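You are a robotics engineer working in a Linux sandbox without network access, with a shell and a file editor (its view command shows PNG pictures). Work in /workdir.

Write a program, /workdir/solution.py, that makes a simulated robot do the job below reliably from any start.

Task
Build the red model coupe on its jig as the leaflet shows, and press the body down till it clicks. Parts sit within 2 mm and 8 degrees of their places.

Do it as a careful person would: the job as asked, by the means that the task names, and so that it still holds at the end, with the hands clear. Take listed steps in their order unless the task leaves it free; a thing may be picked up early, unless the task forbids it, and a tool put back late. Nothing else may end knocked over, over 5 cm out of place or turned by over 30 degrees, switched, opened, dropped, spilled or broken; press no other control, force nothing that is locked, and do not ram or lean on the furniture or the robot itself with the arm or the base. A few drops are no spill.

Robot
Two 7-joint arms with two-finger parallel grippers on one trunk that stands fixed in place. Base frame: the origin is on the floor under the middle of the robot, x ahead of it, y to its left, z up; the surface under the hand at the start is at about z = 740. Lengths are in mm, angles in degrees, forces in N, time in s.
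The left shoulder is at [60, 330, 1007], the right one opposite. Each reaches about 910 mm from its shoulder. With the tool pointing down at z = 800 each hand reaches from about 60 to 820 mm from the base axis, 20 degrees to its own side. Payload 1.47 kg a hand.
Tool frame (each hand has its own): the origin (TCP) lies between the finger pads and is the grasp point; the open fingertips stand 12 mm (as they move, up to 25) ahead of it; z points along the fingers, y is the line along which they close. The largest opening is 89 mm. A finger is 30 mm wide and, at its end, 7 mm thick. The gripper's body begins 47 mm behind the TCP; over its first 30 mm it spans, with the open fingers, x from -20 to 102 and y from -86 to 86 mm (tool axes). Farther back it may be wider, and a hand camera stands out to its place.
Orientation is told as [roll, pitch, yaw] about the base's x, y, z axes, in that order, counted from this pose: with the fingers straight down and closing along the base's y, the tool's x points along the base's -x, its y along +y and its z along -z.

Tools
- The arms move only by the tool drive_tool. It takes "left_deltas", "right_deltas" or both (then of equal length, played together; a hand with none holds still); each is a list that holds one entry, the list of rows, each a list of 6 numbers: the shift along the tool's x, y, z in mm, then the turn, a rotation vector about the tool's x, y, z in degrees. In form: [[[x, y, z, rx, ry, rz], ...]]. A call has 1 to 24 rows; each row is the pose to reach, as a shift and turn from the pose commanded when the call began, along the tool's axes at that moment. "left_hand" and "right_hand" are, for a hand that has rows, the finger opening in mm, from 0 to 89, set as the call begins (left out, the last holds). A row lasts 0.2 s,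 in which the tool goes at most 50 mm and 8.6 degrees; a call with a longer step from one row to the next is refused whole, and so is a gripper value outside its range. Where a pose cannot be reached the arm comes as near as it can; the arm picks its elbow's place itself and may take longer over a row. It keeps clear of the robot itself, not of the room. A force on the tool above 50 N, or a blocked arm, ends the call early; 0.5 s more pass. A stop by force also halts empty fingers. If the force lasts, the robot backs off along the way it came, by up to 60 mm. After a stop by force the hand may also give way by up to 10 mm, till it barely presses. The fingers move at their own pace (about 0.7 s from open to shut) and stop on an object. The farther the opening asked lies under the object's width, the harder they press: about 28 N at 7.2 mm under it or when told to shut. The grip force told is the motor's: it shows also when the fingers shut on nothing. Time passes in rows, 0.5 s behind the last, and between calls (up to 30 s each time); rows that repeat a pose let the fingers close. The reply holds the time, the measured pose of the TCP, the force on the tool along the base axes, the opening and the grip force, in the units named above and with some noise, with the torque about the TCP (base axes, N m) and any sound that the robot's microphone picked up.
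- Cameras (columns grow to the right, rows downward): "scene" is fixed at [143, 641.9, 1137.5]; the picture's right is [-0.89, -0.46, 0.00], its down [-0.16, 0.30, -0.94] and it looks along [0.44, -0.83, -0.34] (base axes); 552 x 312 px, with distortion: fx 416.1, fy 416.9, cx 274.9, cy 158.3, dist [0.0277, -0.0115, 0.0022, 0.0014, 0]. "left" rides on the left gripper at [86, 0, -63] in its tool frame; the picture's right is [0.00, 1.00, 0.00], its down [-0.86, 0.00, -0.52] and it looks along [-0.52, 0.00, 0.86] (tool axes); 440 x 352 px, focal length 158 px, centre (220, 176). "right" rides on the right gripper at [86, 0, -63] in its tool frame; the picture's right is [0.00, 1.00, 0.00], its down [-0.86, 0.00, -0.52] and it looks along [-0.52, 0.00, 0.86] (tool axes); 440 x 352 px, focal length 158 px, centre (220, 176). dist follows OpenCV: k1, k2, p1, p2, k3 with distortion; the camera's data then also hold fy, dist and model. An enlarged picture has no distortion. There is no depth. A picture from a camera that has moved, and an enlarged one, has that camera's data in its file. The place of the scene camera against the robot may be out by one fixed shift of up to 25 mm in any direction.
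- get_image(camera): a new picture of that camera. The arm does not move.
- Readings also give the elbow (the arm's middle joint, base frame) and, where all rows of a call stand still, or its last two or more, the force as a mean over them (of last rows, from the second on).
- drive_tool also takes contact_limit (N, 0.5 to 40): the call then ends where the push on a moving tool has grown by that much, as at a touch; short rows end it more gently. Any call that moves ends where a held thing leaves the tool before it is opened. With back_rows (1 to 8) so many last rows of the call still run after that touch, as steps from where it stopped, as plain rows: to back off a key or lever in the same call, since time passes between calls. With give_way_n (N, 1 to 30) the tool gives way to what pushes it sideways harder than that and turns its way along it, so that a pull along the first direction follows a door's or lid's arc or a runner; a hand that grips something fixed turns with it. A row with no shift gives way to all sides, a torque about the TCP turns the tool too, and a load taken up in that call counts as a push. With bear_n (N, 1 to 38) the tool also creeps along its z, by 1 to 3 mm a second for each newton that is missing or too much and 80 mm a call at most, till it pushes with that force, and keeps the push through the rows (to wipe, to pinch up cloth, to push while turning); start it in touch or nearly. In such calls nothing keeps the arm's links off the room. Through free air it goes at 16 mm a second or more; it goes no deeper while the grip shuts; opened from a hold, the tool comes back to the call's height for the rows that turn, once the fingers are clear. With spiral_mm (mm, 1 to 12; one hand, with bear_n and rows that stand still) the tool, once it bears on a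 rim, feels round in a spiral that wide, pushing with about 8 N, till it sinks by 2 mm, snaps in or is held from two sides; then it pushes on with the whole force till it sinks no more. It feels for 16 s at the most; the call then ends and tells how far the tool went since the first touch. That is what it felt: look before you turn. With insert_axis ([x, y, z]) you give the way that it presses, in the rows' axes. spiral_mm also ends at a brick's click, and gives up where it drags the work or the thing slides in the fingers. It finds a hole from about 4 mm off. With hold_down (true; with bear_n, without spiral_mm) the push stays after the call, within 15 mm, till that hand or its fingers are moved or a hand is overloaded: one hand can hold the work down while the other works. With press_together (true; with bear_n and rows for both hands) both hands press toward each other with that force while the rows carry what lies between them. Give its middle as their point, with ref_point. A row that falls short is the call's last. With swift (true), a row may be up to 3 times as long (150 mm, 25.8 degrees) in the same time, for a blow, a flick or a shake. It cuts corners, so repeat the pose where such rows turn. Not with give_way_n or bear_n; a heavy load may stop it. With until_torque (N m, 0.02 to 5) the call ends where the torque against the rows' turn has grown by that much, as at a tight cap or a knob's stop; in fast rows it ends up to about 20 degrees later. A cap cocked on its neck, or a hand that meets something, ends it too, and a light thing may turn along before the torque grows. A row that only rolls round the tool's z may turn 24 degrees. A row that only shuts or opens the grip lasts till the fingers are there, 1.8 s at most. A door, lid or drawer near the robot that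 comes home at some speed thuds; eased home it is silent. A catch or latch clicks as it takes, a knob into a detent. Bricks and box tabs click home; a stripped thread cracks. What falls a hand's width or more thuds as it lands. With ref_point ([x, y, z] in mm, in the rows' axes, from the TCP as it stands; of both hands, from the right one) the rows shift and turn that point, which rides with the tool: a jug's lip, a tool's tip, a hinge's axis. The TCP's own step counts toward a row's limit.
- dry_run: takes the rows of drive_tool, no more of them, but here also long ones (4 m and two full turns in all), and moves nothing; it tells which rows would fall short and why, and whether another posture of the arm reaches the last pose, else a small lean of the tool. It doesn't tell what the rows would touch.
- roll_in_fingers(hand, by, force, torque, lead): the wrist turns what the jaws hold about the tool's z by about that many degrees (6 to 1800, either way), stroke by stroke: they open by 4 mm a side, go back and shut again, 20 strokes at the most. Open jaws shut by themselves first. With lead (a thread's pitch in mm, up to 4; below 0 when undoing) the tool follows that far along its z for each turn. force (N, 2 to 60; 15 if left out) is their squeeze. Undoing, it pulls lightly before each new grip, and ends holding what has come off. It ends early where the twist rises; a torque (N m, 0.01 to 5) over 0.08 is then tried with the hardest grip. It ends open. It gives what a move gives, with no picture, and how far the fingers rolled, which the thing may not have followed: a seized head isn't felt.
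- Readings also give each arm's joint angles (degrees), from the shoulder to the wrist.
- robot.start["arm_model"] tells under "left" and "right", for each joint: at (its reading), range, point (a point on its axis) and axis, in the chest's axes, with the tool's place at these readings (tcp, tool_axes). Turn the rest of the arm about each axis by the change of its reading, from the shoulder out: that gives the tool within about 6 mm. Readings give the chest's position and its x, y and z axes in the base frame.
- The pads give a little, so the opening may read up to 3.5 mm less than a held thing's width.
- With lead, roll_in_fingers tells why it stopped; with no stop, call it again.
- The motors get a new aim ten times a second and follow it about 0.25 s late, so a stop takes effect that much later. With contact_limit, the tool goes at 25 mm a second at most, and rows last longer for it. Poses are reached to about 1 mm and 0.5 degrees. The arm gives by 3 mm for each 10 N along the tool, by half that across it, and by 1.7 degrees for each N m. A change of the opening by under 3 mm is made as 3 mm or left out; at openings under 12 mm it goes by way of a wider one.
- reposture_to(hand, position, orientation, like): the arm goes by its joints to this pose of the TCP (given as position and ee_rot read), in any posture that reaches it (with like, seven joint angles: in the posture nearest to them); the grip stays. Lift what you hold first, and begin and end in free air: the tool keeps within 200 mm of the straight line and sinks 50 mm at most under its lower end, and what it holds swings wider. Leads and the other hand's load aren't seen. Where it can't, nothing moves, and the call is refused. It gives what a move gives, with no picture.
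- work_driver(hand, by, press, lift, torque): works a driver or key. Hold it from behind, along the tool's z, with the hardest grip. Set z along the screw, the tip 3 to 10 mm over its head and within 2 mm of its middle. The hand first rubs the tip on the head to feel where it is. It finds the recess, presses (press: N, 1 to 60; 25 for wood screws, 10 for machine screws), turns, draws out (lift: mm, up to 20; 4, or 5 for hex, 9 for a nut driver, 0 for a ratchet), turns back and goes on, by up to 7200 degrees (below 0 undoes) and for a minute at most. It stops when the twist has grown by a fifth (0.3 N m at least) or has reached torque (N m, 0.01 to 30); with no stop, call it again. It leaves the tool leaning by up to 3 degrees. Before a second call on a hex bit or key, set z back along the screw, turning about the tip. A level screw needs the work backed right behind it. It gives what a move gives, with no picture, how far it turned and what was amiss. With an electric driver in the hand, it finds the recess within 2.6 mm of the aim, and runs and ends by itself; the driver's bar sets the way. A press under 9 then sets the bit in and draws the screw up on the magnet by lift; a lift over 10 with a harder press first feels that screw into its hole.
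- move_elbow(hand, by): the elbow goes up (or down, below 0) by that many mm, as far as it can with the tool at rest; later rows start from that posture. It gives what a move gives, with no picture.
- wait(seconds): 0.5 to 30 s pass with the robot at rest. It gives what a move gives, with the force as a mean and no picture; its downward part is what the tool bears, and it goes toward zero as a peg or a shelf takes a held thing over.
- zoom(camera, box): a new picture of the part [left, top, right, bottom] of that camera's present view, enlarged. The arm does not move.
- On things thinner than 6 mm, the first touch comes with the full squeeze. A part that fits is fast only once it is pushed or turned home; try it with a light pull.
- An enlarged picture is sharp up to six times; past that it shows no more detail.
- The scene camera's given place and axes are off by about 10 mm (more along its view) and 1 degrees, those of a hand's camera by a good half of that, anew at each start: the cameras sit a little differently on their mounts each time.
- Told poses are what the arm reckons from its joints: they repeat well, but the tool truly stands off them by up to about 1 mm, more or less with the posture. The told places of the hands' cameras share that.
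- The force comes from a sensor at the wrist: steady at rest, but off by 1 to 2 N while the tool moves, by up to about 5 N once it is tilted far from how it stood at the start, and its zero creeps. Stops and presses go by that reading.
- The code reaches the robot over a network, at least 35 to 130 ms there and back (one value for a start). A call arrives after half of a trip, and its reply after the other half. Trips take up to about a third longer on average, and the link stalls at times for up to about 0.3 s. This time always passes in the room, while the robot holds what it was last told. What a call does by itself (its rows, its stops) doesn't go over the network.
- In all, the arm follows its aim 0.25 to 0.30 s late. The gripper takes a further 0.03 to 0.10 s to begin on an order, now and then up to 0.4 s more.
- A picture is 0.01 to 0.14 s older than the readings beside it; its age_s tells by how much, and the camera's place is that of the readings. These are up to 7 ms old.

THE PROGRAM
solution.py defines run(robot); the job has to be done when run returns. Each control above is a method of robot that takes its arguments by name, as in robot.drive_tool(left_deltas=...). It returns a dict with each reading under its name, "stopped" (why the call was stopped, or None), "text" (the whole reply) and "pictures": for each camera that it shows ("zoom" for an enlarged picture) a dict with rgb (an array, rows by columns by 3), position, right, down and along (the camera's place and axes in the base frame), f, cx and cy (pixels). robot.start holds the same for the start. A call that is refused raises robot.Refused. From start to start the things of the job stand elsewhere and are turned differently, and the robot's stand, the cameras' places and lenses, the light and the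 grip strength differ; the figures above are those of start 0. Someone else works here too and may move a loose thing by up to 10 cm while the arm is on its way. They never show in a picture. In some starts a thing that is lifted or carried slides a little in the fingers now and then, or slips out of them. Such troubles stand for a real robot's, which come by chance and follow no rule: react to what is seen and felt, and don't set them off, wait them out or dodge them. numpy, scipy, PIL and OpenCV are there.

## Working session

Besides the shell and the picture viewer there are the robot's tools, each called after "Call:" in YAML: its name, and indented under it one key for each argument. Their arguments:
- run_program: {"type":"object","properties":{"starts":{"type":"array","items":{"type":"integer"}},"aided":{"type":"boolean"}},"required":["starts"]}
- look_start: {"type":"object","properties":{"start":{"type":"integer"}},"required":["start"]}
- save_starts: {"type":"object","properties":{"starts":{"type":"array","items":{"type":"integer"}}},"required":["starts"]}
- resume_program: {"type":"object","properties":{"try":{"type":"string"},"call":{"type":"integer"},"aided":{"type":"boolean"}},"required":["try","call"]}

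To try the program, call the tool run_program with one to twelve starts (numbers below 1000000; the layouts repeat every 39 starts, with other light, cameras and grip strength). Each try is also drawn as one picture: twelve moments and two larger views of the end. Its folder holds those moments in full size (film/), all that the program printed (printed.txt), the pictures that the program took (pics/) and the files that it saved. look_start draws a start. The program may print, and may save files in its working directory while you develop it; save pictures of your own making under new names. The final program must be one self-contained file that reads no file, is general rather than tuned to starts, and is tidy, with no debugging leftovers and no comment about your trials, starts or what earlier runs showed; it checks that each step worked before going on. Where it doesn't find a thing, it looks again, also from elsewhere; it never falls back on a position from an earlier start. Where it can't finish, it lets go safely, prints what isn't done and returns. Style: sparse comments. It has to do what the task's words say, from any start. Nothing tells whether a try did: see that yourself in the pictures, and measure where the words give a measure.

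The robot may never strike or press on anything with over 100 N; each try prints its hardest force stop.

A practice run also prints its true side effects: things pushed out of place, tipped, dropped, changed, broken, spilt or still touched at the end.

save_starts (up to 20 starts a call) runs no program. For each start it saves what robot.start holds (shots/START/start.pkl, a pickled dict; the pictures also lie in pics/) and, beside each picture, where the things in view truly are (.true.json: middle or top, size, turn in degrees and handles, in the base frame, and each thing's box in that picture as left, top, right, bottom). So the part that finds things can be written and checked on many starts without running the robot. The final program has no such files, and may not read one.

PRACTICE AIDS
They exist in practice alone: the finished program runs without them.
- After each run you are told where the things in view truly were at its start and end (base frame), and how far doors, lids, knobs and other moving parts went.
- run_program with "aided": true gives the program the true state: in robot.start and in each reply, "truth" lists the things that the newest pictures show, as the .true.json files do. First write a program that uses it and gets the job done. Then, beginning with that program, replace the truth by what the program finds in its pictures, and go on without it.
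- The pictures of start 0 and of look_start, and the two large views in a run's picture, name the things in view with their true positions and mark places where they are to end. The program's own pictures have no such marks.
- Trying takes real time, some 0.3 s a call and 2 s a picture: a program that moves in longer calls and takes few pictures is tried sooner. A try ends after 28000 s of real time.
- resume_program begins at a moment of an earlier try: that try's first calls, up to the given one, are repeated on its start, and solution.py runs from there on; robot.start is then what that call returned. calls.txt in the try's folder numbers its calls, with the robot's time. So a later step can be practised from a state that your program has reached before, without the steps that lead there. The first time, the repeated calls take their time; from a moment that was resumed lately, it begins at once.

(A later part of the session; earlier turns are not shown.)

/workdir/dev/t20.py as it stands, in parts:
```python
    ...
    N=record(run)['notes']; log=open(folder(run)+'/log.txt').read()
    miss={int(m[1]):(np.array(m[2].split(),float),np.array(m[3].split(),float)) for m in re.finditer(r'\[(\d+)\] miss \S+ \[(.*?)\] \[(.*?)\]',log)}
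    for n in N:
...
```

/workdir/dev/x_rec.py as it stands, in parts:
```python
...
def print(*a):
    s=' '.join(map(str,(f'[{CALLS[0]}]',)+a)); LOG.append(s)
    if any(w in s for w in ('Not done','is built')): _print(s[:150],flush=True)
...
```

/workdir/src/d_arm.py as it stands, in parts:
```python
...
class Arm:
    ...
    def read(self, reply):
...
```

Call:
run_program:
  starts: [1,2,4,5,7,11,16,17]

```text
start 1: the program ran to its end; ended at 958 s after 623 calls; force stops 0; side effects: none; picture: runs/017_start1/film.png
truly, at the start (base frame, mm): wheel set middle [565.0, 301.0, 759.0], turned -174.0 degrees; wheel set middle [693.0, 338.0, 753.0], turned 83.0 degrees; engine block middle [627.0, 257.0, 760.0], turned 61.0 degrees; intake plenum middle [501.0, 111.0, 754.0], turned -128.0 degrees; intake plenum middle [679.0, 224.0, 754.0], turned -70.0 degrees; rear silencer middle [482.0, 159.0, 756.0], turned -107.0 degrees; spare wheel middle [475.0, -163.0, 751.0], turned 74.0 degrees; cockpit tub middle [607.0, -327.0, 755.0], turned -152.0 degrees; tan bucket seat middle [712.0, -234.0, 766.0], turned -10.0 degrees; tan bucket seat middle [648.0, -212.0, 766.0], turned -91.0 degrees; cockpit dashboard middle [494.0, -248.0, 757.0], turned 150.0 degrees; rear wing middle [734.0, -328.0, 746.0], turned 64.0 degrees; coupe body middle [692.0, 5.0, 770.0], turned -90.0 degrees; black floor pan middle [580.0, 5.0, 769.0], turned -90.0 degrees; coupe project board middle [620.0, 5.0, 753.0], turned -90.0 degrees
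truly, at the end (base frame, mm): wheel set middle [580.0, -50.0, 772.0], turned -126.0 degrees; wheel set middle [581.0, 57.0, 772.0], turned 89.0 degrees; engine block middle [581.0, 59.0, 778.0], turned -91.0 degrees; intake plenum middle [501.0, 111.0, 754.0], turned -128.0 degrees; intake plenum middle [605.0, 57.0, 787.0], turned -91.0 degrees; rear silencer middle [482.0, 159.0, 756.0], turned -107.0 degrees; spare wheel middle [475.0, -163.0, 750.0], turned 75.0 degrees; cockpit tub middle [607.0, -327.0, 755.0], turned -153.0 degrees; tan bucket seat middle [712.0, -234.0, 766.0], turned -10.0 degrees; tan bucket seat middle [648.0, -213.0, 766.0], turned -91.0 degrees; cockpit dashboard middle [494.0, -248.0, 757.0], turned 150.0 degrees; rear wing middle [734.0, -328.0, 746.0], turned 64.0 degrees; coupe body middle [692.0, 5.0, 770.0], turned -90.0 degrees; folded blue t-shirt middle [554.0, 702.0, 771.0], turned -89.0 degrees; folded blue t-shirt middle [563.0, 707.0, 750.0], turned -91.0 degrees
[622] Not done: the plenum could not be fitted. Still to be fitted: plenum, plenum, silencer, spare wheel, tub, seat, seat, dashboard, body, wing.

start 2: the program ran to its end; ended at 1305 s after 692 calls; force stops 0; side effects: none; picture: runs/017_start2/film.png
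truly, at the start (base frame, mm): wheel set middle [536.0, 109.0, 759.0], turned 98.0 degrees; wheel set middle [655.0, 4.0, 763.0], turned 71.0 degrees; engine block middle [688.0, 147.0, 760.0], turned 12.0 degrees; intake plenum middle [804.0, 93.0, 754.0], turned -113.0 degrees; intake plenum middle [825.0, -176.0, 745.0], turned 90.0 degrees; rear silencer middle [556.0, -151.0, 756.0], turned -58.0 degrees; spare wheel middle [589.0, -61.0, 754.0], turned 94.0 degrees; cockpit tub middle [780.0, -435.0, 760.0], turned 95.0 degrees; tan bucket seat middle [534.0, -221.0, 766.0], turned -31.0 degrees; tan bucket seat middle [622.0, -301.0, 766.0], turned -79.0 degrees; cockpit dashboard middle [540.0, -370.0, 757.0], turned -58.0 degrees; rear wing middle [666.0, -444.0, 753.0], turned 48.0 degrees; coupe body middle [742.0, -145.0, 770.0], turned -90.0 degrees; black floor pan middle [630.0, -145.0, 769.0], turned -90.0 degrees; coupe project board middle [670.0, -145.0, 753.0], turned -90.0 degrees
truly, at the end (base frame, mm): wheel set middle [630.0, -199.0, 772.0], turned 90.0 degrees; wheel set middle [630.0, -93.0, 772.0], turned 90.0 degrees; engine block middle [630.0, -90.0, 778.0], turned -91.0 degrees; intake plenum middle [639.0, -90.0, 787.0], turned -91.0 degrees; intake plenum middle [620.0, -90.0, 787.0], turned -90.0 degrees; rear silencer middle [630.0, -61.0, 774.0], turned -91.0 degrees; spare wheel middle [630.0, -218.0, 772.0], turned -121.0 degrees; cockpit tub middle [630.0, -147.0, 778.0], turned -90.0 degrees; tan bucket seat middle [645.0, -135.0, 786.0], turned -90.0 degrees; tan bucket seat middle [614.0, -135.0, 786.0], turned -91.0 degrees; cockpit dashboard middle [629.0, -169.0, 785.0], turned -90.0 degrees; rear wing middle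 [630.0, -63.0, 804.0], turned -90.0 degrees; coupe body middle [630.0, -145.0, 786.0], turned -90.0 degrees; folded blue t-shirt middle [604.0, 552.0, 771.0], turned -89.0 degrees; folded blue t-shirt middle [613.0, 557.0, 750.0], turned -91.0 degrees
[691] The coupe is built and its body has clicked home.

start 4: the program ran to its end; ended at 1401 s after 804 calls; force stops 0; side effects: none; picture: runs/017_start4/film.png
truly, at the start (base frame, mm): wheel set middle [527.0, 205.0, 759.0], turned 168.0 degrees; wheel set middle [749.0, 218.0, 759.0], turned -32.0 degrees; engine block middle [625.0, 119.0, 760.0], turned -166.0 degrees; intake plenum middle [666.0, 222.0, 744.0], turned -82.0 degrees; rear silencer middle [610.0, 220.0, 751.0], turned -5.0 degrees; spare wheel middle [720.0, -351.0, 754.0], turned 7.0 degrees; cockpit tub middle [657.0, -419.0, 755.0], turned 95.0 degrees; tan bucket seat middle [537.0, -232.0, 766.0], turned 19.0 degrees; tan bucket seat middle [509.0, -181.0, 766.0], turned -89.0 degrees; cockpit dashboard middle [532.0, -401.0, 747.0], turned 92.0 degrees; rear wing middle [456.0, -403.0, 746.0], turned -15.0 degrees; coupe body middle [692.0, -95.0, 770.0], turned -90.0 degrees; black floor pan middle [580.0, -95.0, 769.0], turned -90.0 degrees; coupe project board middle [620.0, -95.0, 753.0], turned -90.0 degrees
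truly, at the end (base frame, mm): wheel set middle [581.0, -150.0, 772.0], turned 90.0 degrees; wheel set middle [580.0, -43.0, 772.0], turned -90.0 degrees; engine block middle [580.0, -40.0, 778.0], turned -89.0 degrees; intake plenum middle [570.0, -41.0, 787.0], turned 91.0 degrees; rear silencer middle [580.0, -12.0, 774.0], turned -91.0 degrees; spare wheel middle [580.0, -168.0, 772.0], turned 175.0 degrees; cockpit tub middle [580.0, -96.0, 778.0], turned -90.0 degrees; tan bucket seat middle [564.0, -85.0, 786.0], turned -90.0 degrees; tan bucket seat middle [596.0, -85.0, 786.0], turned -90.0 degrees; cockpit dashboard middle [581.0, -118.0, 785.0], turned -90.0 degrees; rear wing middle [580.0, -13.0, 804.0], turned -90.0 degrees; coupe body middle [580.0, -95.0, 786.0], turned -90.0 degrees; folded blue t-shirt middle [554.0, 602.0, 771.0], turned -89.0 degrees; folded blue t-shirt middle [563.0, 607.0, 750.0], turned -91.0 degrees
[801] The coupe is built and its body has clicked home.

start 5: the program ran to its end; ended at 903 s after 517 calls; force stops 0; side effects: none; picture: runs/017_start5/film.png
truly, at the start (base frame, mm): wheel set middle [437.0, 143.0, 753.0], turned 166.0 degrees; wheel set middle [688.0, 17.0, 763.0], turned 122.0 degrees; engine block middle [690.0, 115.0, 760.0], turned 14.0 degrees; intake plenum middle [756.0, 112.0, 754.0], turned -166.0 degrees; intake plenum middle [782.0, 29.0, 754.0], turned 73.0 degrees; rear silencer middle [512.0, -107.0, 751.0], turned 110.0 degrees; spare wheel middle [590.0, -218.0, 754.0], turned -96.0 degrees; cockpit tub middle [701.0, -369.0, 760.0], turned -144.0 degrees; tan bucket seat middle [663.0, -475.0, 756.0], turned 3.0 degrees; tan bucket seat middle [560.0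, -171.0, 766.0], turned 170.0 degrees; cockpit dashboard middle [597.0, -410.0, 757.0], turned 144.0 degrees; rear wing middle [506.0, -261.0, 749.0], turned -114.0 degrees; coupe body middle [742.0, -145.0, 770.0], turned -90.0 degrees; black floor pan middle [630.0, -145.0, 769.0], turned -90.0 degrees; coupe project board middle [670.0, -145.0, 753.0], turned -90.0 degrees
truly, at the end (base frame, mm): wheel set middle [631.0, -200.0, 772.0], turned 90.0 degrees; wheel set middle [630.0, -93.0, 772.0], turned 90.0 degrees; engine block middle [631.0, -91.0, 778.0], turned -90.0 degrees; intake plenum middle [621.0, -92.0, 787.0], turned -90.0 degrees; intake plenum middle [641.0, -91.0, 787.0], turned 90.0 degrees; rear silencer middle [631.0, -62.0, 774.0], turned -90.0 degrees; spare wheel middle [631.0, -219.0, 772.0], turned -55.0 degrees; cockpit tub middle [631.0, -147.0, 778.0], turned -90.0 degrees; tan bucket seat middle [663.0, -475.0, 756.0], turned 3.0 degrees; tan bucket seat middle [647.0, -170.0, 776.0], turned 99.0 degrees; cockpit dashboard middle [598.0, -410.0, 757.0], turned 144.0 degrees; rear wing middle [506.0, -261.0, 749.0], turned -114.0 degrees; coupe body middle [742.0, -145.0, 770.0], turned -90.0 degrees; folded blue t-shirt middle [604.0, 552.0, 771.0], turned -89.0 degrees; folded blue t-shirt middle [613.0, 557.0, 750.0], turned -91.0 degrees
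[516] Not done: the seat could not be fitted. Still to be fitted: seat, seat, dashboard, body, wing.

start 7: the program ran to its end; ended at 1259 s after 680 calls; force stops 0; side effects: none; picture: runs/017_start7/film.png
truly, at the start (base frame, mm): wheel set middle [552.0, 113.0, 763.0], turned -35.0 degrees; wheel set middle [643.0, 236.0, 753.0], turned 79.0 degrees; engine block middle [774.0, 167.0, 760.0], turned -167.0 degrees; intake plenum middle [533.0, -14.0, 754.0], turned -32.0 degrees; intake plenum middle [827.0, -130.0, 745.0], turned -79.0 degrees; rear silencer middle [696.0, 162.0, 756.0], turned 29.0 degrees; spare wheel middle [643.0, 65.0, 754.0], turned 47.0 degrees; cockpit tub middle [643.0, -276.0, 760.0], turned 179.0 degrees; tan bucket seat middle [513.0, -151.0, 756.0], turned -153.0 degrees; tan bucket seat middle [744.0, -400.0, 752.0], turned -173.0 degrees; cockpit dashboard middle [540.0, -402.0, 755.0], turned -24.0 degrees; rear wing middle [511.0, -223.0, 752.0], turned 82.0 degrees; coupe body middle [742.0, -95.0, 770.0], turned -90.0 degrees; black floor pan middle [630.0, -95.0, 769.0], turned -90.0 degrees; coupe project board middle [670.0, -95.0, 753.0], turned -90.0 degrees
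truly, at the end (base frame, mm): wheel set middle [630.0, -43.0, 772.0], turned -90.0 degrees; wheel set middle [630.0, -149.0, 772.0], turned 90.0 degrees; engine block middle [630.0, -40.0, 778.0], turned -90.0 degrees; intake plenum middle [640.0, -41.0, 787.0], turned -90.0 degrees; intake plenum middle [619.0, -41.0, 787.0], turned -90.0 degrees; rear silencer middle [630.0, -11.0, 774.0], turned -90.0 degrees; spare wheel middle [631.0, -168.0, 772.0], turned 47.0 degrees; cockpit tub middle [630.0, -96.0, 778.0], turned -90.0 degrees; tan bucket seat middle [513.0, -151.0, 756.0], turned -153.0 degrees; tan bucket seat middle [744.0, -400.0, 752.0], turned -173.0 degrees; cockpit dashboard middle [540.0, -402.0, 755.0], turned -24.0 degrees; rear wing middle [511.0, -223.0, 752.0], turned 82.0 degrees; coupe body middle [742.0, -95.0, 770.0], turned -90.0 degrees; folded blue t-shirt middle [604.0, 602.0, 771.0], turned -89.0 degrees; folded blue t-shirt middle [613.0, 607.0, 750.0], turned -91.0 degrees
[679] Not done: the seat could not be fitted. Still to be fitted: seat, seat, dashboard, body, wing.

start 11: the program ran to its end; ended at 963 s after 557 calls; force stops 0; side effects: none; picture: runs/017_start11/film.png
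truly, at the start (base frame, mm): wheel set middle [606.0, 144.0, 763.0], turned 91.0 degrees; wheel set middle [641.0, 18.0, 763.0], turned 167.0 degrees; engine block middle [508.0, -88.0, 754.0], turned -55.0 degrees; intake plenum middle [733.0, 120.0, 754.0], turned 30.0 degrees; intake plenum middle [736.0, 5.0, 754.0], turned 107.0 degrees; rear silencer middle [681.0, 189.0, 746.0], turned -140.0 degrees; spare wheel middle [531.0, -323.0, 754.0], turned 126.0 degrees; cockpit tub middle [773.0, -382.0, 760.0], turned 150.0 degrees; tan bucket seat middle [767.0, -476.0, 756.0], turned -57.0 degrees; tan bucket seat middle [553.0, -140.0, 766.0], turned -153.0 degrees; cockpit dashboard middle [543.0, -464.0, 747.0], turned 95.0 degrees; rear wing middle [662.0, -383.0, 756.0], turned 0.0 degrees; coupe body middle [773.0, -170.0, 770.0], turned 86.0 degrees; black floor pan middle [630.0, -145.0, 769.0], turned -90.0 degrees; coupe project board middle [670.0, -145.0, 753.0], turned -90.0 degrees
truly, at the end (base frame, mm): wheel set middle [630.0, -200.0, 772.0], turned 90.0 degrees; wheel set middle [629.0, -93.0, 772.0], turned 91.0 degrees; engine block middle [620.0, -88.0, 783.0], turned -96.0 degrees; intake plenum middle [647.0, -84.0, 777.0], turned 90.0 degrees; intake plenum middle [446.0, 6.0, 744.0], turned 74.0 degrees; rear silencer middle [681.0, 189.0, 746.0], turned -140.0 degrees; spare wheel middle [531.0, -323.0, 754.0], turned 126.0 degrees; cockpit tub middle [773.0, -382.0, 760.0], turned 150.0 degrees; tan bucket seat middle [767.0, -476.0, 756.0], turned -57.0 degrees; tan bucket seat middle [553.0, -140.0, 766.0], turned -153.0 degrees; cockpit dashboard middle [543.0, -464.0, 747.0], turned 95.0 degrees; rear wing middle [662.0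, -383.0, 756.0], turned 0.0 degrees; coupe body middle [773.0, -170.0, 770.0], turned 86.0 degrees; folded blue t-shirt middle [604.0, 552.0, 771.0], turned -89.0 degrees; folded blue t-shirt middle [613.0, 557.0, 750.0], turned -91.0 degrees
[556] Not done: the plenum could not be fitted. Still to be fitted: plenum, plenum, silencer, spare wheel, tub, seat, seat, dashboard, body, wing.

start 16: the program ran to its end; ended at 1059 s after 620 calls; force stops 0; side effects: none; picture: runs/017_start16/film.png
truly, at the start (base frame, mm): wheel set middle [621.0, 278.0, 753.0], turned 92.0 degrees; wheel set middle [687.0, 216.0, 763.0], turned 86.0 degrees; engine block middle [800.0, 259.0, 757.0], turned 54.0 degrees; intake plenum middle [558.0, 14.0, 754.0], turned -148.0 degrees; intake plenum middle [768.0, 144.0, 754.0], turned 176.0 degrees; rear silencer middle [509.0, 76.0, 746.0], turned -49.0 degrees; spare wheel middle [662.0, -280.0, 754.0], turned -153.0 degrees; cockpit tub middle [752.0, -365.0, 756.0], turned 156.0 degrees; tan bucket seat middle [663.0, -355.0, 756.0], turned 174.0 degrees; tan bucket seat middle [543.0, -134.0, 766.0], turned -38.0 degrees; cockpit dashboard middle [542.0, -258.0, 757.0], turned -134.0 degrees; rear wing middle [635.0, -239.0, 756.0], turned 94.0 degrees; coupe body middle [741.0, -201.0, 770.0], turned -91.0 degrees; black floor pan middle [630.0, -45.0, 769.0], turned -90.0 degrees; coupe project board middle [670.0, -45.0, 753.0], turned -90.0 degrees; coupe leaflet middle [933.0, -64.0, 873.0], turned -87.0 degrees
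truly, at the end (base frame, mm): wheel set middle [631.0, -100.0, 772.0], turned 90.0 degrees; wheel set middle [631.0, 7.0, 772.0], turned 90.0 degrees; engine block middle [630.0, 9.0, 778.0], turned -90.0 degrees; intake plenum middle [620.0, 8.0, 787.0], turned -90.0 degrees; intake plenum middle [640.0, 8.0, 787.0], turned 90.0 degrees; rear silencer middle [630.0, 38.0, 774.0], turned -90.0 degrees; spare wheel middle [630.0, -120.0, 772.0], turned -154.0 degrees; cockpit tub middle [630.0, -47.0, 778.0], turned -90.0 degrees; tan bucket seat middle [645.0, -36.0, 786.0], turned -90.0 degrees; tan bucket seat middle [614.0, -36.0, 786.0], turned -90.0 degrees; cockpit dashboard middle [630.0, -70.0, 785.0], turned -89.0 degrees; rear wing middle [630.0, 36.0, 804.0], turned -90.0 degrees; coupe body middle [630.0, -46.0, 786.0], turned -90.0 degrees; folded blue t-shirt middle [604.0, 652.0, 771.0], turned -89.0 degrees; folded blue t-shirt middle [613.0, 657.0, 750.0], turned -91.0 degrees
[619] The coupe is built and its body has clicked home.

start 17: the program ran to its end; ended at 1485 s after 843 calls; force stops 0; side effects: none; picture: runs/017_start17/film.png
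truly, at the start (base frame, mm): wheel set middle [626.0, 205.0, 759.0], turned 172.0 degrees; wheel set middle [537.0, -68.0, 758.0], turned -40.0 degrees; engine block middle [687.0, 42.0, 760.0], turned -56.0 degrees; intake plenum middle [589.0, 24.0, 754.0], turned -85.0 degrees; intake plenum middle [824.0, 51.0, 745.0], turned 80.0 degrees; rear silencer middle [517.0, -209.0, 746.0], turned 173.0 degrees; spare wheel middle [570.0, -214.0, 754.0], turned 12.0 degrees; cockpit tub middle [775.0, -385.0, 760.0], turned 121.0 degrees; tan bucket seat middle [708.0, -238.0, 766.0], turned -127.0 degrees; tan bucket seat middle [510.0, 9.0, 756.0], turned 157.0 degrees; cockpit dashboard middle [610.0, -376.0, 757.0], turned 43.0 degrees; rear wing middle [681.0, -404.0, 752.0], turned -141.0 degrees; coupe body middle [742.0, -95.0, 770.0], turned -90.0 degrees; black floor pan middle [630.0, -95.0, 769.0], turned -90.0 degrees; coupe project board middle [670.0, -95.0, 753.0], turned -90.0 degrees
truly, at the end (base frame, mm): wheel set middle [630.0, -43.0, 772.0], turned 89.0 degrees; wheel set middle [630.0, -150.0, 772.0], turned -90.0 degrees; engine block middle [631.0, -40.0, 778.0], turned -90.0 degrees; intake plenum middle [621.0, -41.0, 787.0], turned -90.0 degrees; rear silencer middle [630.0, -12.0, 774.0], turned -90.0 degrees; spare wheel middle [631.0, -169.0, 772.0], turned -4.0 degrees; cockpit tub middle [630.0, -97.0, 778.0], turned -90.0 degrees; tan bucket seat middle [614.0, -85.0, 786.0], turned -90.0 degrees; tan bucket seat middle [646.0, -85.0, 786.0], turned -90.0 degrees; cockpit dashboard middle [630.0, -119.0, 785.0], turned -90.0 degrees; rear wing middle [630.0, -14.0, 804.0], turned -89.0 degrees; coupe body middle [630.0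, -96.0, 786.0], turned -90.0 degrees; folded blue t-shirt middle [604.0, 602.0, 771.0], turned -89.0 degrees; folded blue t-shirt middle [613.0, 607.0, 750.0], turned -91.0 degrees
[842] The coupe is built and its body has clicked home.
```

```bash
cd /workdir && cat > dev/brief.py <<'E'
"""brief.py PREFIX: the unusual lines of each log"""
import sys,glob,re,numpy as np
for f in sorted(glob.glob(f'/workdir/runs/{sys.argv[1]}*/log.txt'),key=lambda f:int(f.split('start')[1].split('/')[0])):
    print('##',f.split('/')[-2]); t=open(f).read()
    for blk in re.split(r'(?=\[\d+\] =====)',t):
        L=blk.strip().split('\n'); out=[]; nm=sum(' miss ' in l for l in L); nc=sum(' check ' in l for l in L)
        for l in L:
            w=l.split()[1]
            if w in('Trying','Not','LOST','set','travel','press','note') or (w=='said' and 'touch' not in l and 'snap' not in l) or (w=='miss' and nm>1) or (w=='check' and nc>1+('body' in l)): out.append(re.sub(r'\s+',' ',l)[:int(sys.argv[2]) if len(sys.argv)>2 else 100])
            if w=='hand':
                a,b=[np.array(x.split(),float) for x in re.findall(r'\[(.*?)\]',l)[1:3]]
                if abs(a).max()>1.5 or abs(b).max()>4 or float(l.split()[-1])<.45: out.append(re.sub(r'\s+',' ',l))
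        if out: print(L[0][:30]); print('\n'.join('   '+o for o in out[:14]))
E
python3 dev/brief.py 017
```

```text
## 017_start1
[35] ===== wheel set
   [111] hand [ 1.2 -0.5 1.9] [ -1.2 -12.2 -1.2] 0.66
[125] ===== wheel set
   [139] Trying again: the wheel set has moved.
[278] ===== plenum
   [307] miss 0.0 [ 0.7 1.8 3.9 0.4 0.2 -0.1] [ 0.1 -0.9 1.2]
   [316] miss 0.0 [ 0.5 2.2 4.7 -0.1 0.2 -0.2] [-0.5 -0.6 0.9]
   [325] miss 0.0 [ 0.3 1.1 5. -0.1 0.2 -0.3] [ 0. -0.4 1. ]
   [334] miss 0.0 [ 0.4 2.6 4.4 -0. 0.4 -0.4] [-0.6 -0.3 1.2]
   [343] miss 0.0 [ 0.1 1.1 3.7 0. 0.4 -0.4] [-0.7 -0.3 1.1]
   [344] set down 4.8 [400. 7. 739.] 0.0
   [347] hand [-0.4 0.1 1.9] [ 0.1 -0.1 0.2] 0.78
[350] ===== plenum
   [378] miss 0.0 [ 0.6 1. 3.7 0.4 -0.2 -0.1] [-0.3 -0.5 1.1]
   [386] miss 0.0 [ 0.4 1.9 4.1 0.3 -0.2 -0. ] [-0.5 -1. 1. ]
   [395] miss 0.0 [ 0.4 1.8 3.6 0.8 -0.1 0.1] [-0.2 -0.7 0.7]
   [404] miss 0.0 [ 0.7 3.5 3.7 0.8 -0.2 0.1] [-0.4 -0.6 1. ]
   [413] miss 0.0 [ 0.7 1.4 4.1 0.7 -0.2 0.1] [-0.4 -0.3 1.4]
   [414] set down 4.8 [400. 7. 739.] 0.0
[420] ===== plenum
   [447] miss 0.0 [-0.2 1.3 3.7 0.4 -0.1 0.1] [-0.3 -1. 1.1]
   [456] miss 0.0 [ 0.7 1.2 3.5 0.4 -0.1 0.2] [-0.2 -0.9 1. ]
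   [465] miss 0.0 [ 0.3 1.7 2.1 0.6 -0.1 0.2] [-0.6 -0.1 4.9]
   [473] check plenu [ 0.2 0. -0.1 2.3 0.3 -1.1] 0.16 base [-0. 0.2 -0.3]
   [483] check plenu [-0. 0. -0. 1.8 0.4 -1.1] 0.13 base [ 0.1 -0.2 -0.6]
   [483] Trying again: the plenum does not sit in its place.
[483] ===== plenum
   [560] Trying again: no way was found to take the plenum.
[560] ===== plenum
   [571] Trying again: no way was found to take the plenum.
[571] ===== plenum
   [582] Trying again: no way was found to take the plenum.
[582] ===== plenum
   [597] Trying again: the plenum has moved.
[597] ===== plenum
   [611] Trying again: no way was found to take the plenum.
[611] ===== plenum
   [622] Trying again: no way was found to take the plenum.
   [622] Not done: the plenum could not be fitted. Still to be fitted: plenum, plenum, silencer, spare 
## 017_start2
[38] ===== wheel set
   [118] hand [-0.2 0.1 0.3] [ 0.3 -12.7 0.5] 0.73
[128] ===== wheel set
   [149] hand [ 0.1 -0.2 0.3] [ -0.5 -11.8 -0.6] 0.64
[232] ===== plenum
   [251] set down 25.3 [450. 6. 739.] 30.0
[257] ===== plenum
   [283] set down 15.8 [450. 6. 739.] 30.0
[291] ===== plenum
   [314] set down 6.6 [450. 6. 739.] 60.0
[583] ===== body
   [643] press right [-1.2 -0.3 29.6] snap [ 0.8 -0.5 -1.1]
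## 017_start4
[202] ===== plenum
   [221] set down 23.4 [400. -4. 739.] 30.0
[227] ===== plenum
   [250] set down 13.9 [400. -4. 739.] 30.0
[256] ===== plenum
   [279] set down 6.6 [400. -4. 739.] 60.0
   [284] hand [-1.9 -0.3 1. ] [ 1.3 3.2 -2.7] 0.87
[327] ===== plenum
   [348] set down 4.9 [400. -4. 739.] 0.0
[549] ===== seat
   [575] hand [ 2.4 -0.2 -2.4] [ 0.1 14.5 -0.8] 0.6
   [575] miss 0.0 [ 2.5 0.4 2.4 0.3 -14.7 0.9] [0.8 0.2 2. ]
   [580] hand [-1.6 0.1 0.6] [-0.4 -3.5 0.2] 0.53
   [585] miss 0.5 [-1. 0.3 2.9 -0.3 2.3 0.2] [0.9 0.7 0.8]
   [594] miss 0.2 [-1. 0.8 3.3 0.1 0.5 0.3] [1. 0.8 1. ]
   [603] miss 0.2 [-0.5 0.4 3.4 0.1 -0.1 0.3] [0.8 0.6 1. ]
   [612] miss 0.2 [-2.4 0.3 3.4 -0.3 0.4 0.4] [0.7 0.4 0.9]
   [613] set down 5.3 [400. -4. 739.] 7.0
[697] ===== body
   [753] press right [-1.6 -0.8 23.1] snap [-0.4 0.3 -0.8]
## 017_start5
[131] ===== wheel set
   [156] hand [ 0.7 -0.1 -0.3] [ -0.2 -12.3 -0.2] 0.62
[207] ===== plenum
   [230] hand [-1.8 0.1 1.1] [-0.1 -1.6 -0.2] 0.8
[238] ===== plenum
   [263] hand [-1.7 0.2 1.2] [ 0.4 -1.2 0.7] 0.85
[386] ===== seat
   [421] check seat [-2.5 1.5 0.2 -3.2 1.7 2.3] 0.28 base [-0. -0.2 0.3]
   [431] check seat [-2.5 0.5 -0.8 -4.3 -0.5 3.5] 0.26 base [ 0. -0.3 0.2]
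   [431] Trying again: the seat does not sit in its place.
[431] ===== seat
   [444] Trying again: no way was found to take the seat.
[444] ===== seat
   [456] Trying again: no way was found to take the seat.
[456] ===== seat
   [466] Trying again: no way was found to take the seat.
[466] ===== seat
   [476] Trying again: no way was found to take the seat.
[476] ===== seat
   [486] Trying again: no way was found to take the seat.
[486] ===== seat
   [496] Trying again: no way was found to take the seat.
[496] ===== seat
   [506] Trying again: no way was found to take the seat.
[506] ===== seat
   [516] Trying again: no way was found to take the seat.
   [516] Not done: the seat could not be fitted. Still to be fitted: seat, seat, dashboard, body, wing.
## 017_start7
[40] ===== wheel set
   [115] hand [-0.3 -0.1 0.2] [ 0.3 -13.1 0.3] 0.69
[129] ===== wheel set
   [150] hand [ 0.8 -0.1 -1.5] [0. 8.7 0.2] 0.71
[164] ===== engine
   [190] hand [ 0.7 0.7 -1.8] [-0.5 0.4 -0. ] 0.75
   [190] set down 4.6 [421. -5. 740.] 15.0
[196] ===== engine
   [218] hand [-0.1 0.3 4.7] [ 0.1 0.7 -0.2] 0.73
[264] ===== plenum
   [279] Trying again: the fingers did not get down to the plenum.
[279] ===== plenum
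   [298] set down 25.3 [451. -4. 740.] 30.0
   [301] hand [-2.5 0.4 2.4] [-0.1 -9. -0.2] 0.74
   [301] set down 25.7 [451. -4. 740.] 39.0
[309] ===== plenum
   [326] Trying again: the plenum has moved.
[326] ===== plenum
   [407] set down 15.9 [451. -4. 740.] 30.0
[415] ===== plenum
   [436] set down 6.6 [451. -4. 740.] 60.0
[588] ===== seat
   [596] Trying again: no way was found to take the seat.
[596] ===== seat
   [607] Trying again: no way was found to take the seat.
[607] ===== seat
   [617] Trying again: no way was found to take the seat.
[617] ===== seat
   [630] Trying again: no way was found to take the seat.
[630] ===== seat
   [640] Trying again: no way was found to take the seat.
[640] ===== seat
   [651] Trying again: no way was found to take the seat.
[651] ===== seat
   [662] Trying again: no way was found to take the seat.
[662] ===== seat
   [670] Trying again: no way was found to take the seat.
[670] ===== seat
   [679] Trying again: no way was found to take the seat.
   [679] Not done: the seat could not be fitted. Still to be fitted: seat, seat, dashboard, body, wing.
## 017_start11
[211] ===== plenum
   [249] check plenu [ 1.1 -1.4 -2.4 4.2 -2.9 -0.6] 0.44 base [-0.1 -0.3 0.1]
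   [261] check plenu [ 1.7 -3.4 -0.8 -3.1 -3.4 -0.9] 0.41 base [ 0.2 -0.1 0.6]
   [261] Trying again: the plenum does not sit in its place.
[261] ===== plenum
   [281] check plenu [-1.7 -2.3 1.1 -4.6 -3.7 -1.1] 0.4 base [ 0.2 -0.4 -0.2]
   [291] check plenu [ 1.6 -2.7 0.8 -4.8 -3.6 -1.2] 0.37 base [ 0.5 -0. 0.3]
   [303] hand [ 1.8 -1.2 7.4] [-0.7 7. 1.4] 0.44
   [316] check plenu [-2.4 -3.2 -0.2 -1.7 0.9 2. ] 0.29 base [ 0.3 0. -0.1]
   [327] check plenu [-5.6 -6.1 -0.5 -2.4 0.3 1.5] 0.34 base [-0.1 -0.4 -0.4]
   [327] Trying again: the plenum does not sit in its place.
[327] ===== plenum
   [349] hand [ 0.7 -0.2 -1.3] [-0.7 14.9 0.4] 0.5
   [354] hand [ 0.5 0.6 -0.2] [-0.7 13.3 1.4] 0.55
   [355] set down inf [451. 7. 739.] 15.0
[361] ===== plenum
   [382] said ['stopped in row 4 (right hand): the held thing left the tool; the commanded pose is now 
   [386] hand [1.4 0. 6.9] [ 0.8 55.3 -1. ] 0.39
   [386] Trying again: the plenum slipped out of the fingers.
   [386] LOST plenum [-53. 10. 27.]
[388] ===== plenum
   [478] hand [0.1 0.1 2.4] [ 0.1 -2.4 -0. ] 0.77
   [491] check plenu [ 1. -0.2 -0.8 0.1 1.5 0.7] 0.21 base [0.1 0.2 0.4]
   [502] check plenu [-0.2 3.5 0.2 4.6 1.1 -2.2] 0.16 base [-0.2 -0.3 -0.3]
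   [502] Trying again: the plenum does not sit in its place.
[502] ===== plenum
   [523] Trying again: the fingers missed the plenum.
[523] ===== plenum
   [534] Trying again: no way was found to take the plenum.
[534] ===== plenum
   [545] Trying again: no way was found to take the plenum.
[545] ===== plenum
   [556] Trying again: no way was found to take the plenum.
   [556] Not done: the plenum could not be fitted. Still to be fitted: plenum, plenum, silencer, spare 
## 017_start16
[130] ===== wheel set
   [151] hand [ 0.7 -0.3 3.1] [-0.4 4.2 -1. ] 0.74
[164] ===== engine
   [187] hand [1.3 0.6 2.5] [ 0.1 -3.6 -0.1] 0.7
[271] ===== silencer
   [287] set down 4.7 [435. 1. 740.] 0.0
[406] ===== seat
   [428] hand [-0.9 -0. -0.6] [ 0. -5.4 -0.6] 0.68
[510] ===== body
   [569] press right [-1.3 -0.8 27.9] snap [-0.5 0.5 -0.8]
## 017_start17
[42] ===== wheel set
   [118] hand [ 0.1 -0.5 -1.1] [-1.1 -8.2 -1. ] 0.58
[167] ===== engine
   [183] Trying again: the engine has moved.
[287] ===== plenum
   [303] Trying again: the fingers did not get down to the plenum.
[303] ===== plenum
   [322] set down 23.4 [404. -3. 738.] 30.0
[328] ===== plenum
   [352] set down 13.9 [404. -3. 738.] 30.0
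[360] ===== plenum
   [380] set down 6.6 [404. -3. 738.] 60.0
[419] ===== plenum
   [444] hand [-1. -0. 2.9] [ 0.1 -0.1 -0.2] 0.76
[629] ===== dashboard
   [649] said ['stopped in row 5 (right hand): the held thing left the tool; the commanded pose is now 
   [649] travel fell short [-228.4 -38.3 -48. 0.7 0.3 -152. ] [4.9, 18.9, -7.4, 110.0, 2.4, 51.6, 114.1
   [649] Trying again: the right arm was stopped on its way.
   [649] LOST dashboard [259. -39. 80.]
[651] ===== dashboard
   [671] hand [ 0. -0.8 -0.8] [ 0.6 0.5 -0.7] 0.4
   [676] hand [-0. 0. 0.1] [-0. 1.2 -0.1] 0.43
   [676] miss 0.4 [-0.6 1.3 6.9 0.2 1.2 -0. ] [-0.2 0. 0.5]
   [679] hand [ 0. 0. -0.1] [ 0.4 -1.1 0.4] 0.4
   [684] hand [-0. 0.1 0.1] [-0. 1.2 -0.1] 0.43
   [684] miss 0.6 [-0.2 0.4 6.8 0. 1.3 0.1] [0.2 0. 0.4]
   [687] hand [ 0. -0. -0.1] [ 0.2 -1.3 0.3] 0.39
   [692] hand [0. 0. 0.] [-0. 0.6 -0.1] 0.41
   [692] miss 0.7 [ 0.2 1.3 7.2 0. 0.6 -0.1] [-0.3 0. 0.7]
   [696] hand [ 0. -0. -0.1] [ 0.1 -0.5 0.1] 0.41
   [700] hand [0. 0.1 0. ] [0.1 0.6 0. ] 0.44
   [700] miss 0.7 [-1.1 1.4 7.2 0.2 0.8 -0.3] [-0.1 0. 0.6]
   [703] hand [ 0. -0.1 -0.1] [ 0. -0.7 0.1] 0.4
   [708] hand [ 0. 0.1 -0. ] [0.3 0.2 0.2] 0.42
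[751] ===== body
   [804] press right [-2.2 -1. 28. ] snap [-0.1 0. -0.5]
```

```bash
cd /workdir && cat > dev/lg <<'E'
#!/bin/bash
f=$(ls -d /workdir/runs/${1}* /workdir/runs/*_start$1 2>/dev/null | grep -E "(^|/)($1|[0-9]+_start$1)$" | tail -1)
awk -v a=$2 -v b=$3 '{n=substr($1,2,length($1)-2)+0; if(n>=a&&n<=b) print}' $f/log.txt | tr -s ' ' | cut -c1-${4:-130}
E
chmod +x dev/lg; dev/lg 1 255 326 | grep -v said; C=5 S=350 NV=1 python3 dev/notes.py 1 sight,hand,check - 260-316
```

```text
[256] pre [ 0.1 0. -0. ] 0.73
[259] grip 36.8 37.6 [0.5 0.1 0.2] [ 0. -0.5 0.4]
[263] sight [ 0. -0.2 -0.5] 93 0.55
[264] hand [-0. -0.6 -0.2] [-0.2 -0.5 -0.3] 0.65
[265] lag [-0.4 0.1 0.4]
[268] hand [-0. 0. -0.] [0.2 0.2 0.1] 0.67
[268] miss 0.3 [-0. 0.7 0.1 -0.2 -0.1 -0.2] [-0.1 -0.1 1.1]
[272] straight left [ 27. 29. 0. 102. -18. 55. -153.] [ 16. 26. 13. 102. -6. 53. -149.] [-0.3 0.4 0.2 0.1 0.2 -0. ] None
[278] check engin [-0.1 0.5 -0.1 0.7 -0.1 -0.1] 0.65 base [ 0.9 0.2 -0. ]
[278] ===== plenum
[289] examine plenum [334 332 233 99 99] 0.7 [679.5 225.6 752.8] 1
[289] pick left cost 0.6 own 0.8 direct -0.1 w30 lean 1 roll 0
[291] straight left [ 7. 31. 0. 102. 47. 49. 126.] [ 9. 26. -3. 104. 27. 41. 107.] [ 0. 0.2 0.1 0.1 -0.1 -0.3] None
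[294] pre [-0.7 -0.1 0. ] 0.75
[297] grip 30.1 30.1 [-0.2 -0.2 -0.1] [ 0.1 -0.3 0.2]
[301] sight [ 1.9 -0. 1.2] 115 0.73
[302] hand [ 0. -0.3 -0.6] [ 0.1 -0.5 -0.3] 0.79
[303] lag [ 0.1 0.1 -0.3]
[307] hand [0. 0. 0.] [ 0. 0.3 -0. ] 0.77
[307] miss 0.0 [ 0.7 1.8 3.9 0.4 0.2 -0.1] [ 0.1 -0.9 1.2]
[310] sight [-0.6 -0.2 -0.9] 130 0.71
[311] hand [ 0. -0. -0.] [0. 0.1 0. ] 0.79
[312] lag [ 0.7 -0.4 -0.2]
[316] hand [ 0. -0. -0.] [ 0. -0.1 0. ] 0.77
[316] miss 0.0 [ 0.5 2.2 4.7 -0.1 0.2 -0.2] [-0.5 -0.6 0.9]
[319] sight [-0.2 0. -0.3] 131 0.72
[320] hand [ 0. -0. -0.] [0. 0.1 0. ] 0.8
[321] lag [ 1.7 -0.3 0.2]
[325] hand [ 0. -0. -0.] [ 0.1 -0.1 0.1] 0.77
[325] miss 0.0 [ 0.3 1.1 5. -0.1 0.2 -0.3] [ 0. -0.4 1. ]Traceback (most recent call last):
  File "/workdir/dev/notes.py", line 22, in <module>
    im=overlay(v,[] if os.environ.get('RAW') else [(K[n['kind']].shape,n['pose'])]+([(K[n['base']].shape if n.get('base') else PAN,n['seen'])] if 'seen' in n else []),text=f"{run} {v.call} {n['what']} {n['kind']}",s=float(os.environ.get('S',440/v.size[0])))
  File "/workdir/dev/replay.py", line 35, in overlay
    im=(255*(v.rgb/255.)**gamma).astype('u1'); im=cv2.resize(im,None,fx=s,fy=s,interpolation=cv2.INTER_CUBIC)
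                                                  ~~~~~~~~~~^^^^^^^^^^^^^^^^^^^^^^^^^^^^^^^^^^^^^^^^^^^^^^^^^
cv2.error: OpenCV(4.12.0) /io/opencv/modules/core/src/alloc.cpp:73: error: (-4:Insufficient memory) Failed to allocate 56918400000 bytes in function 'OutOfMemoryError'
```

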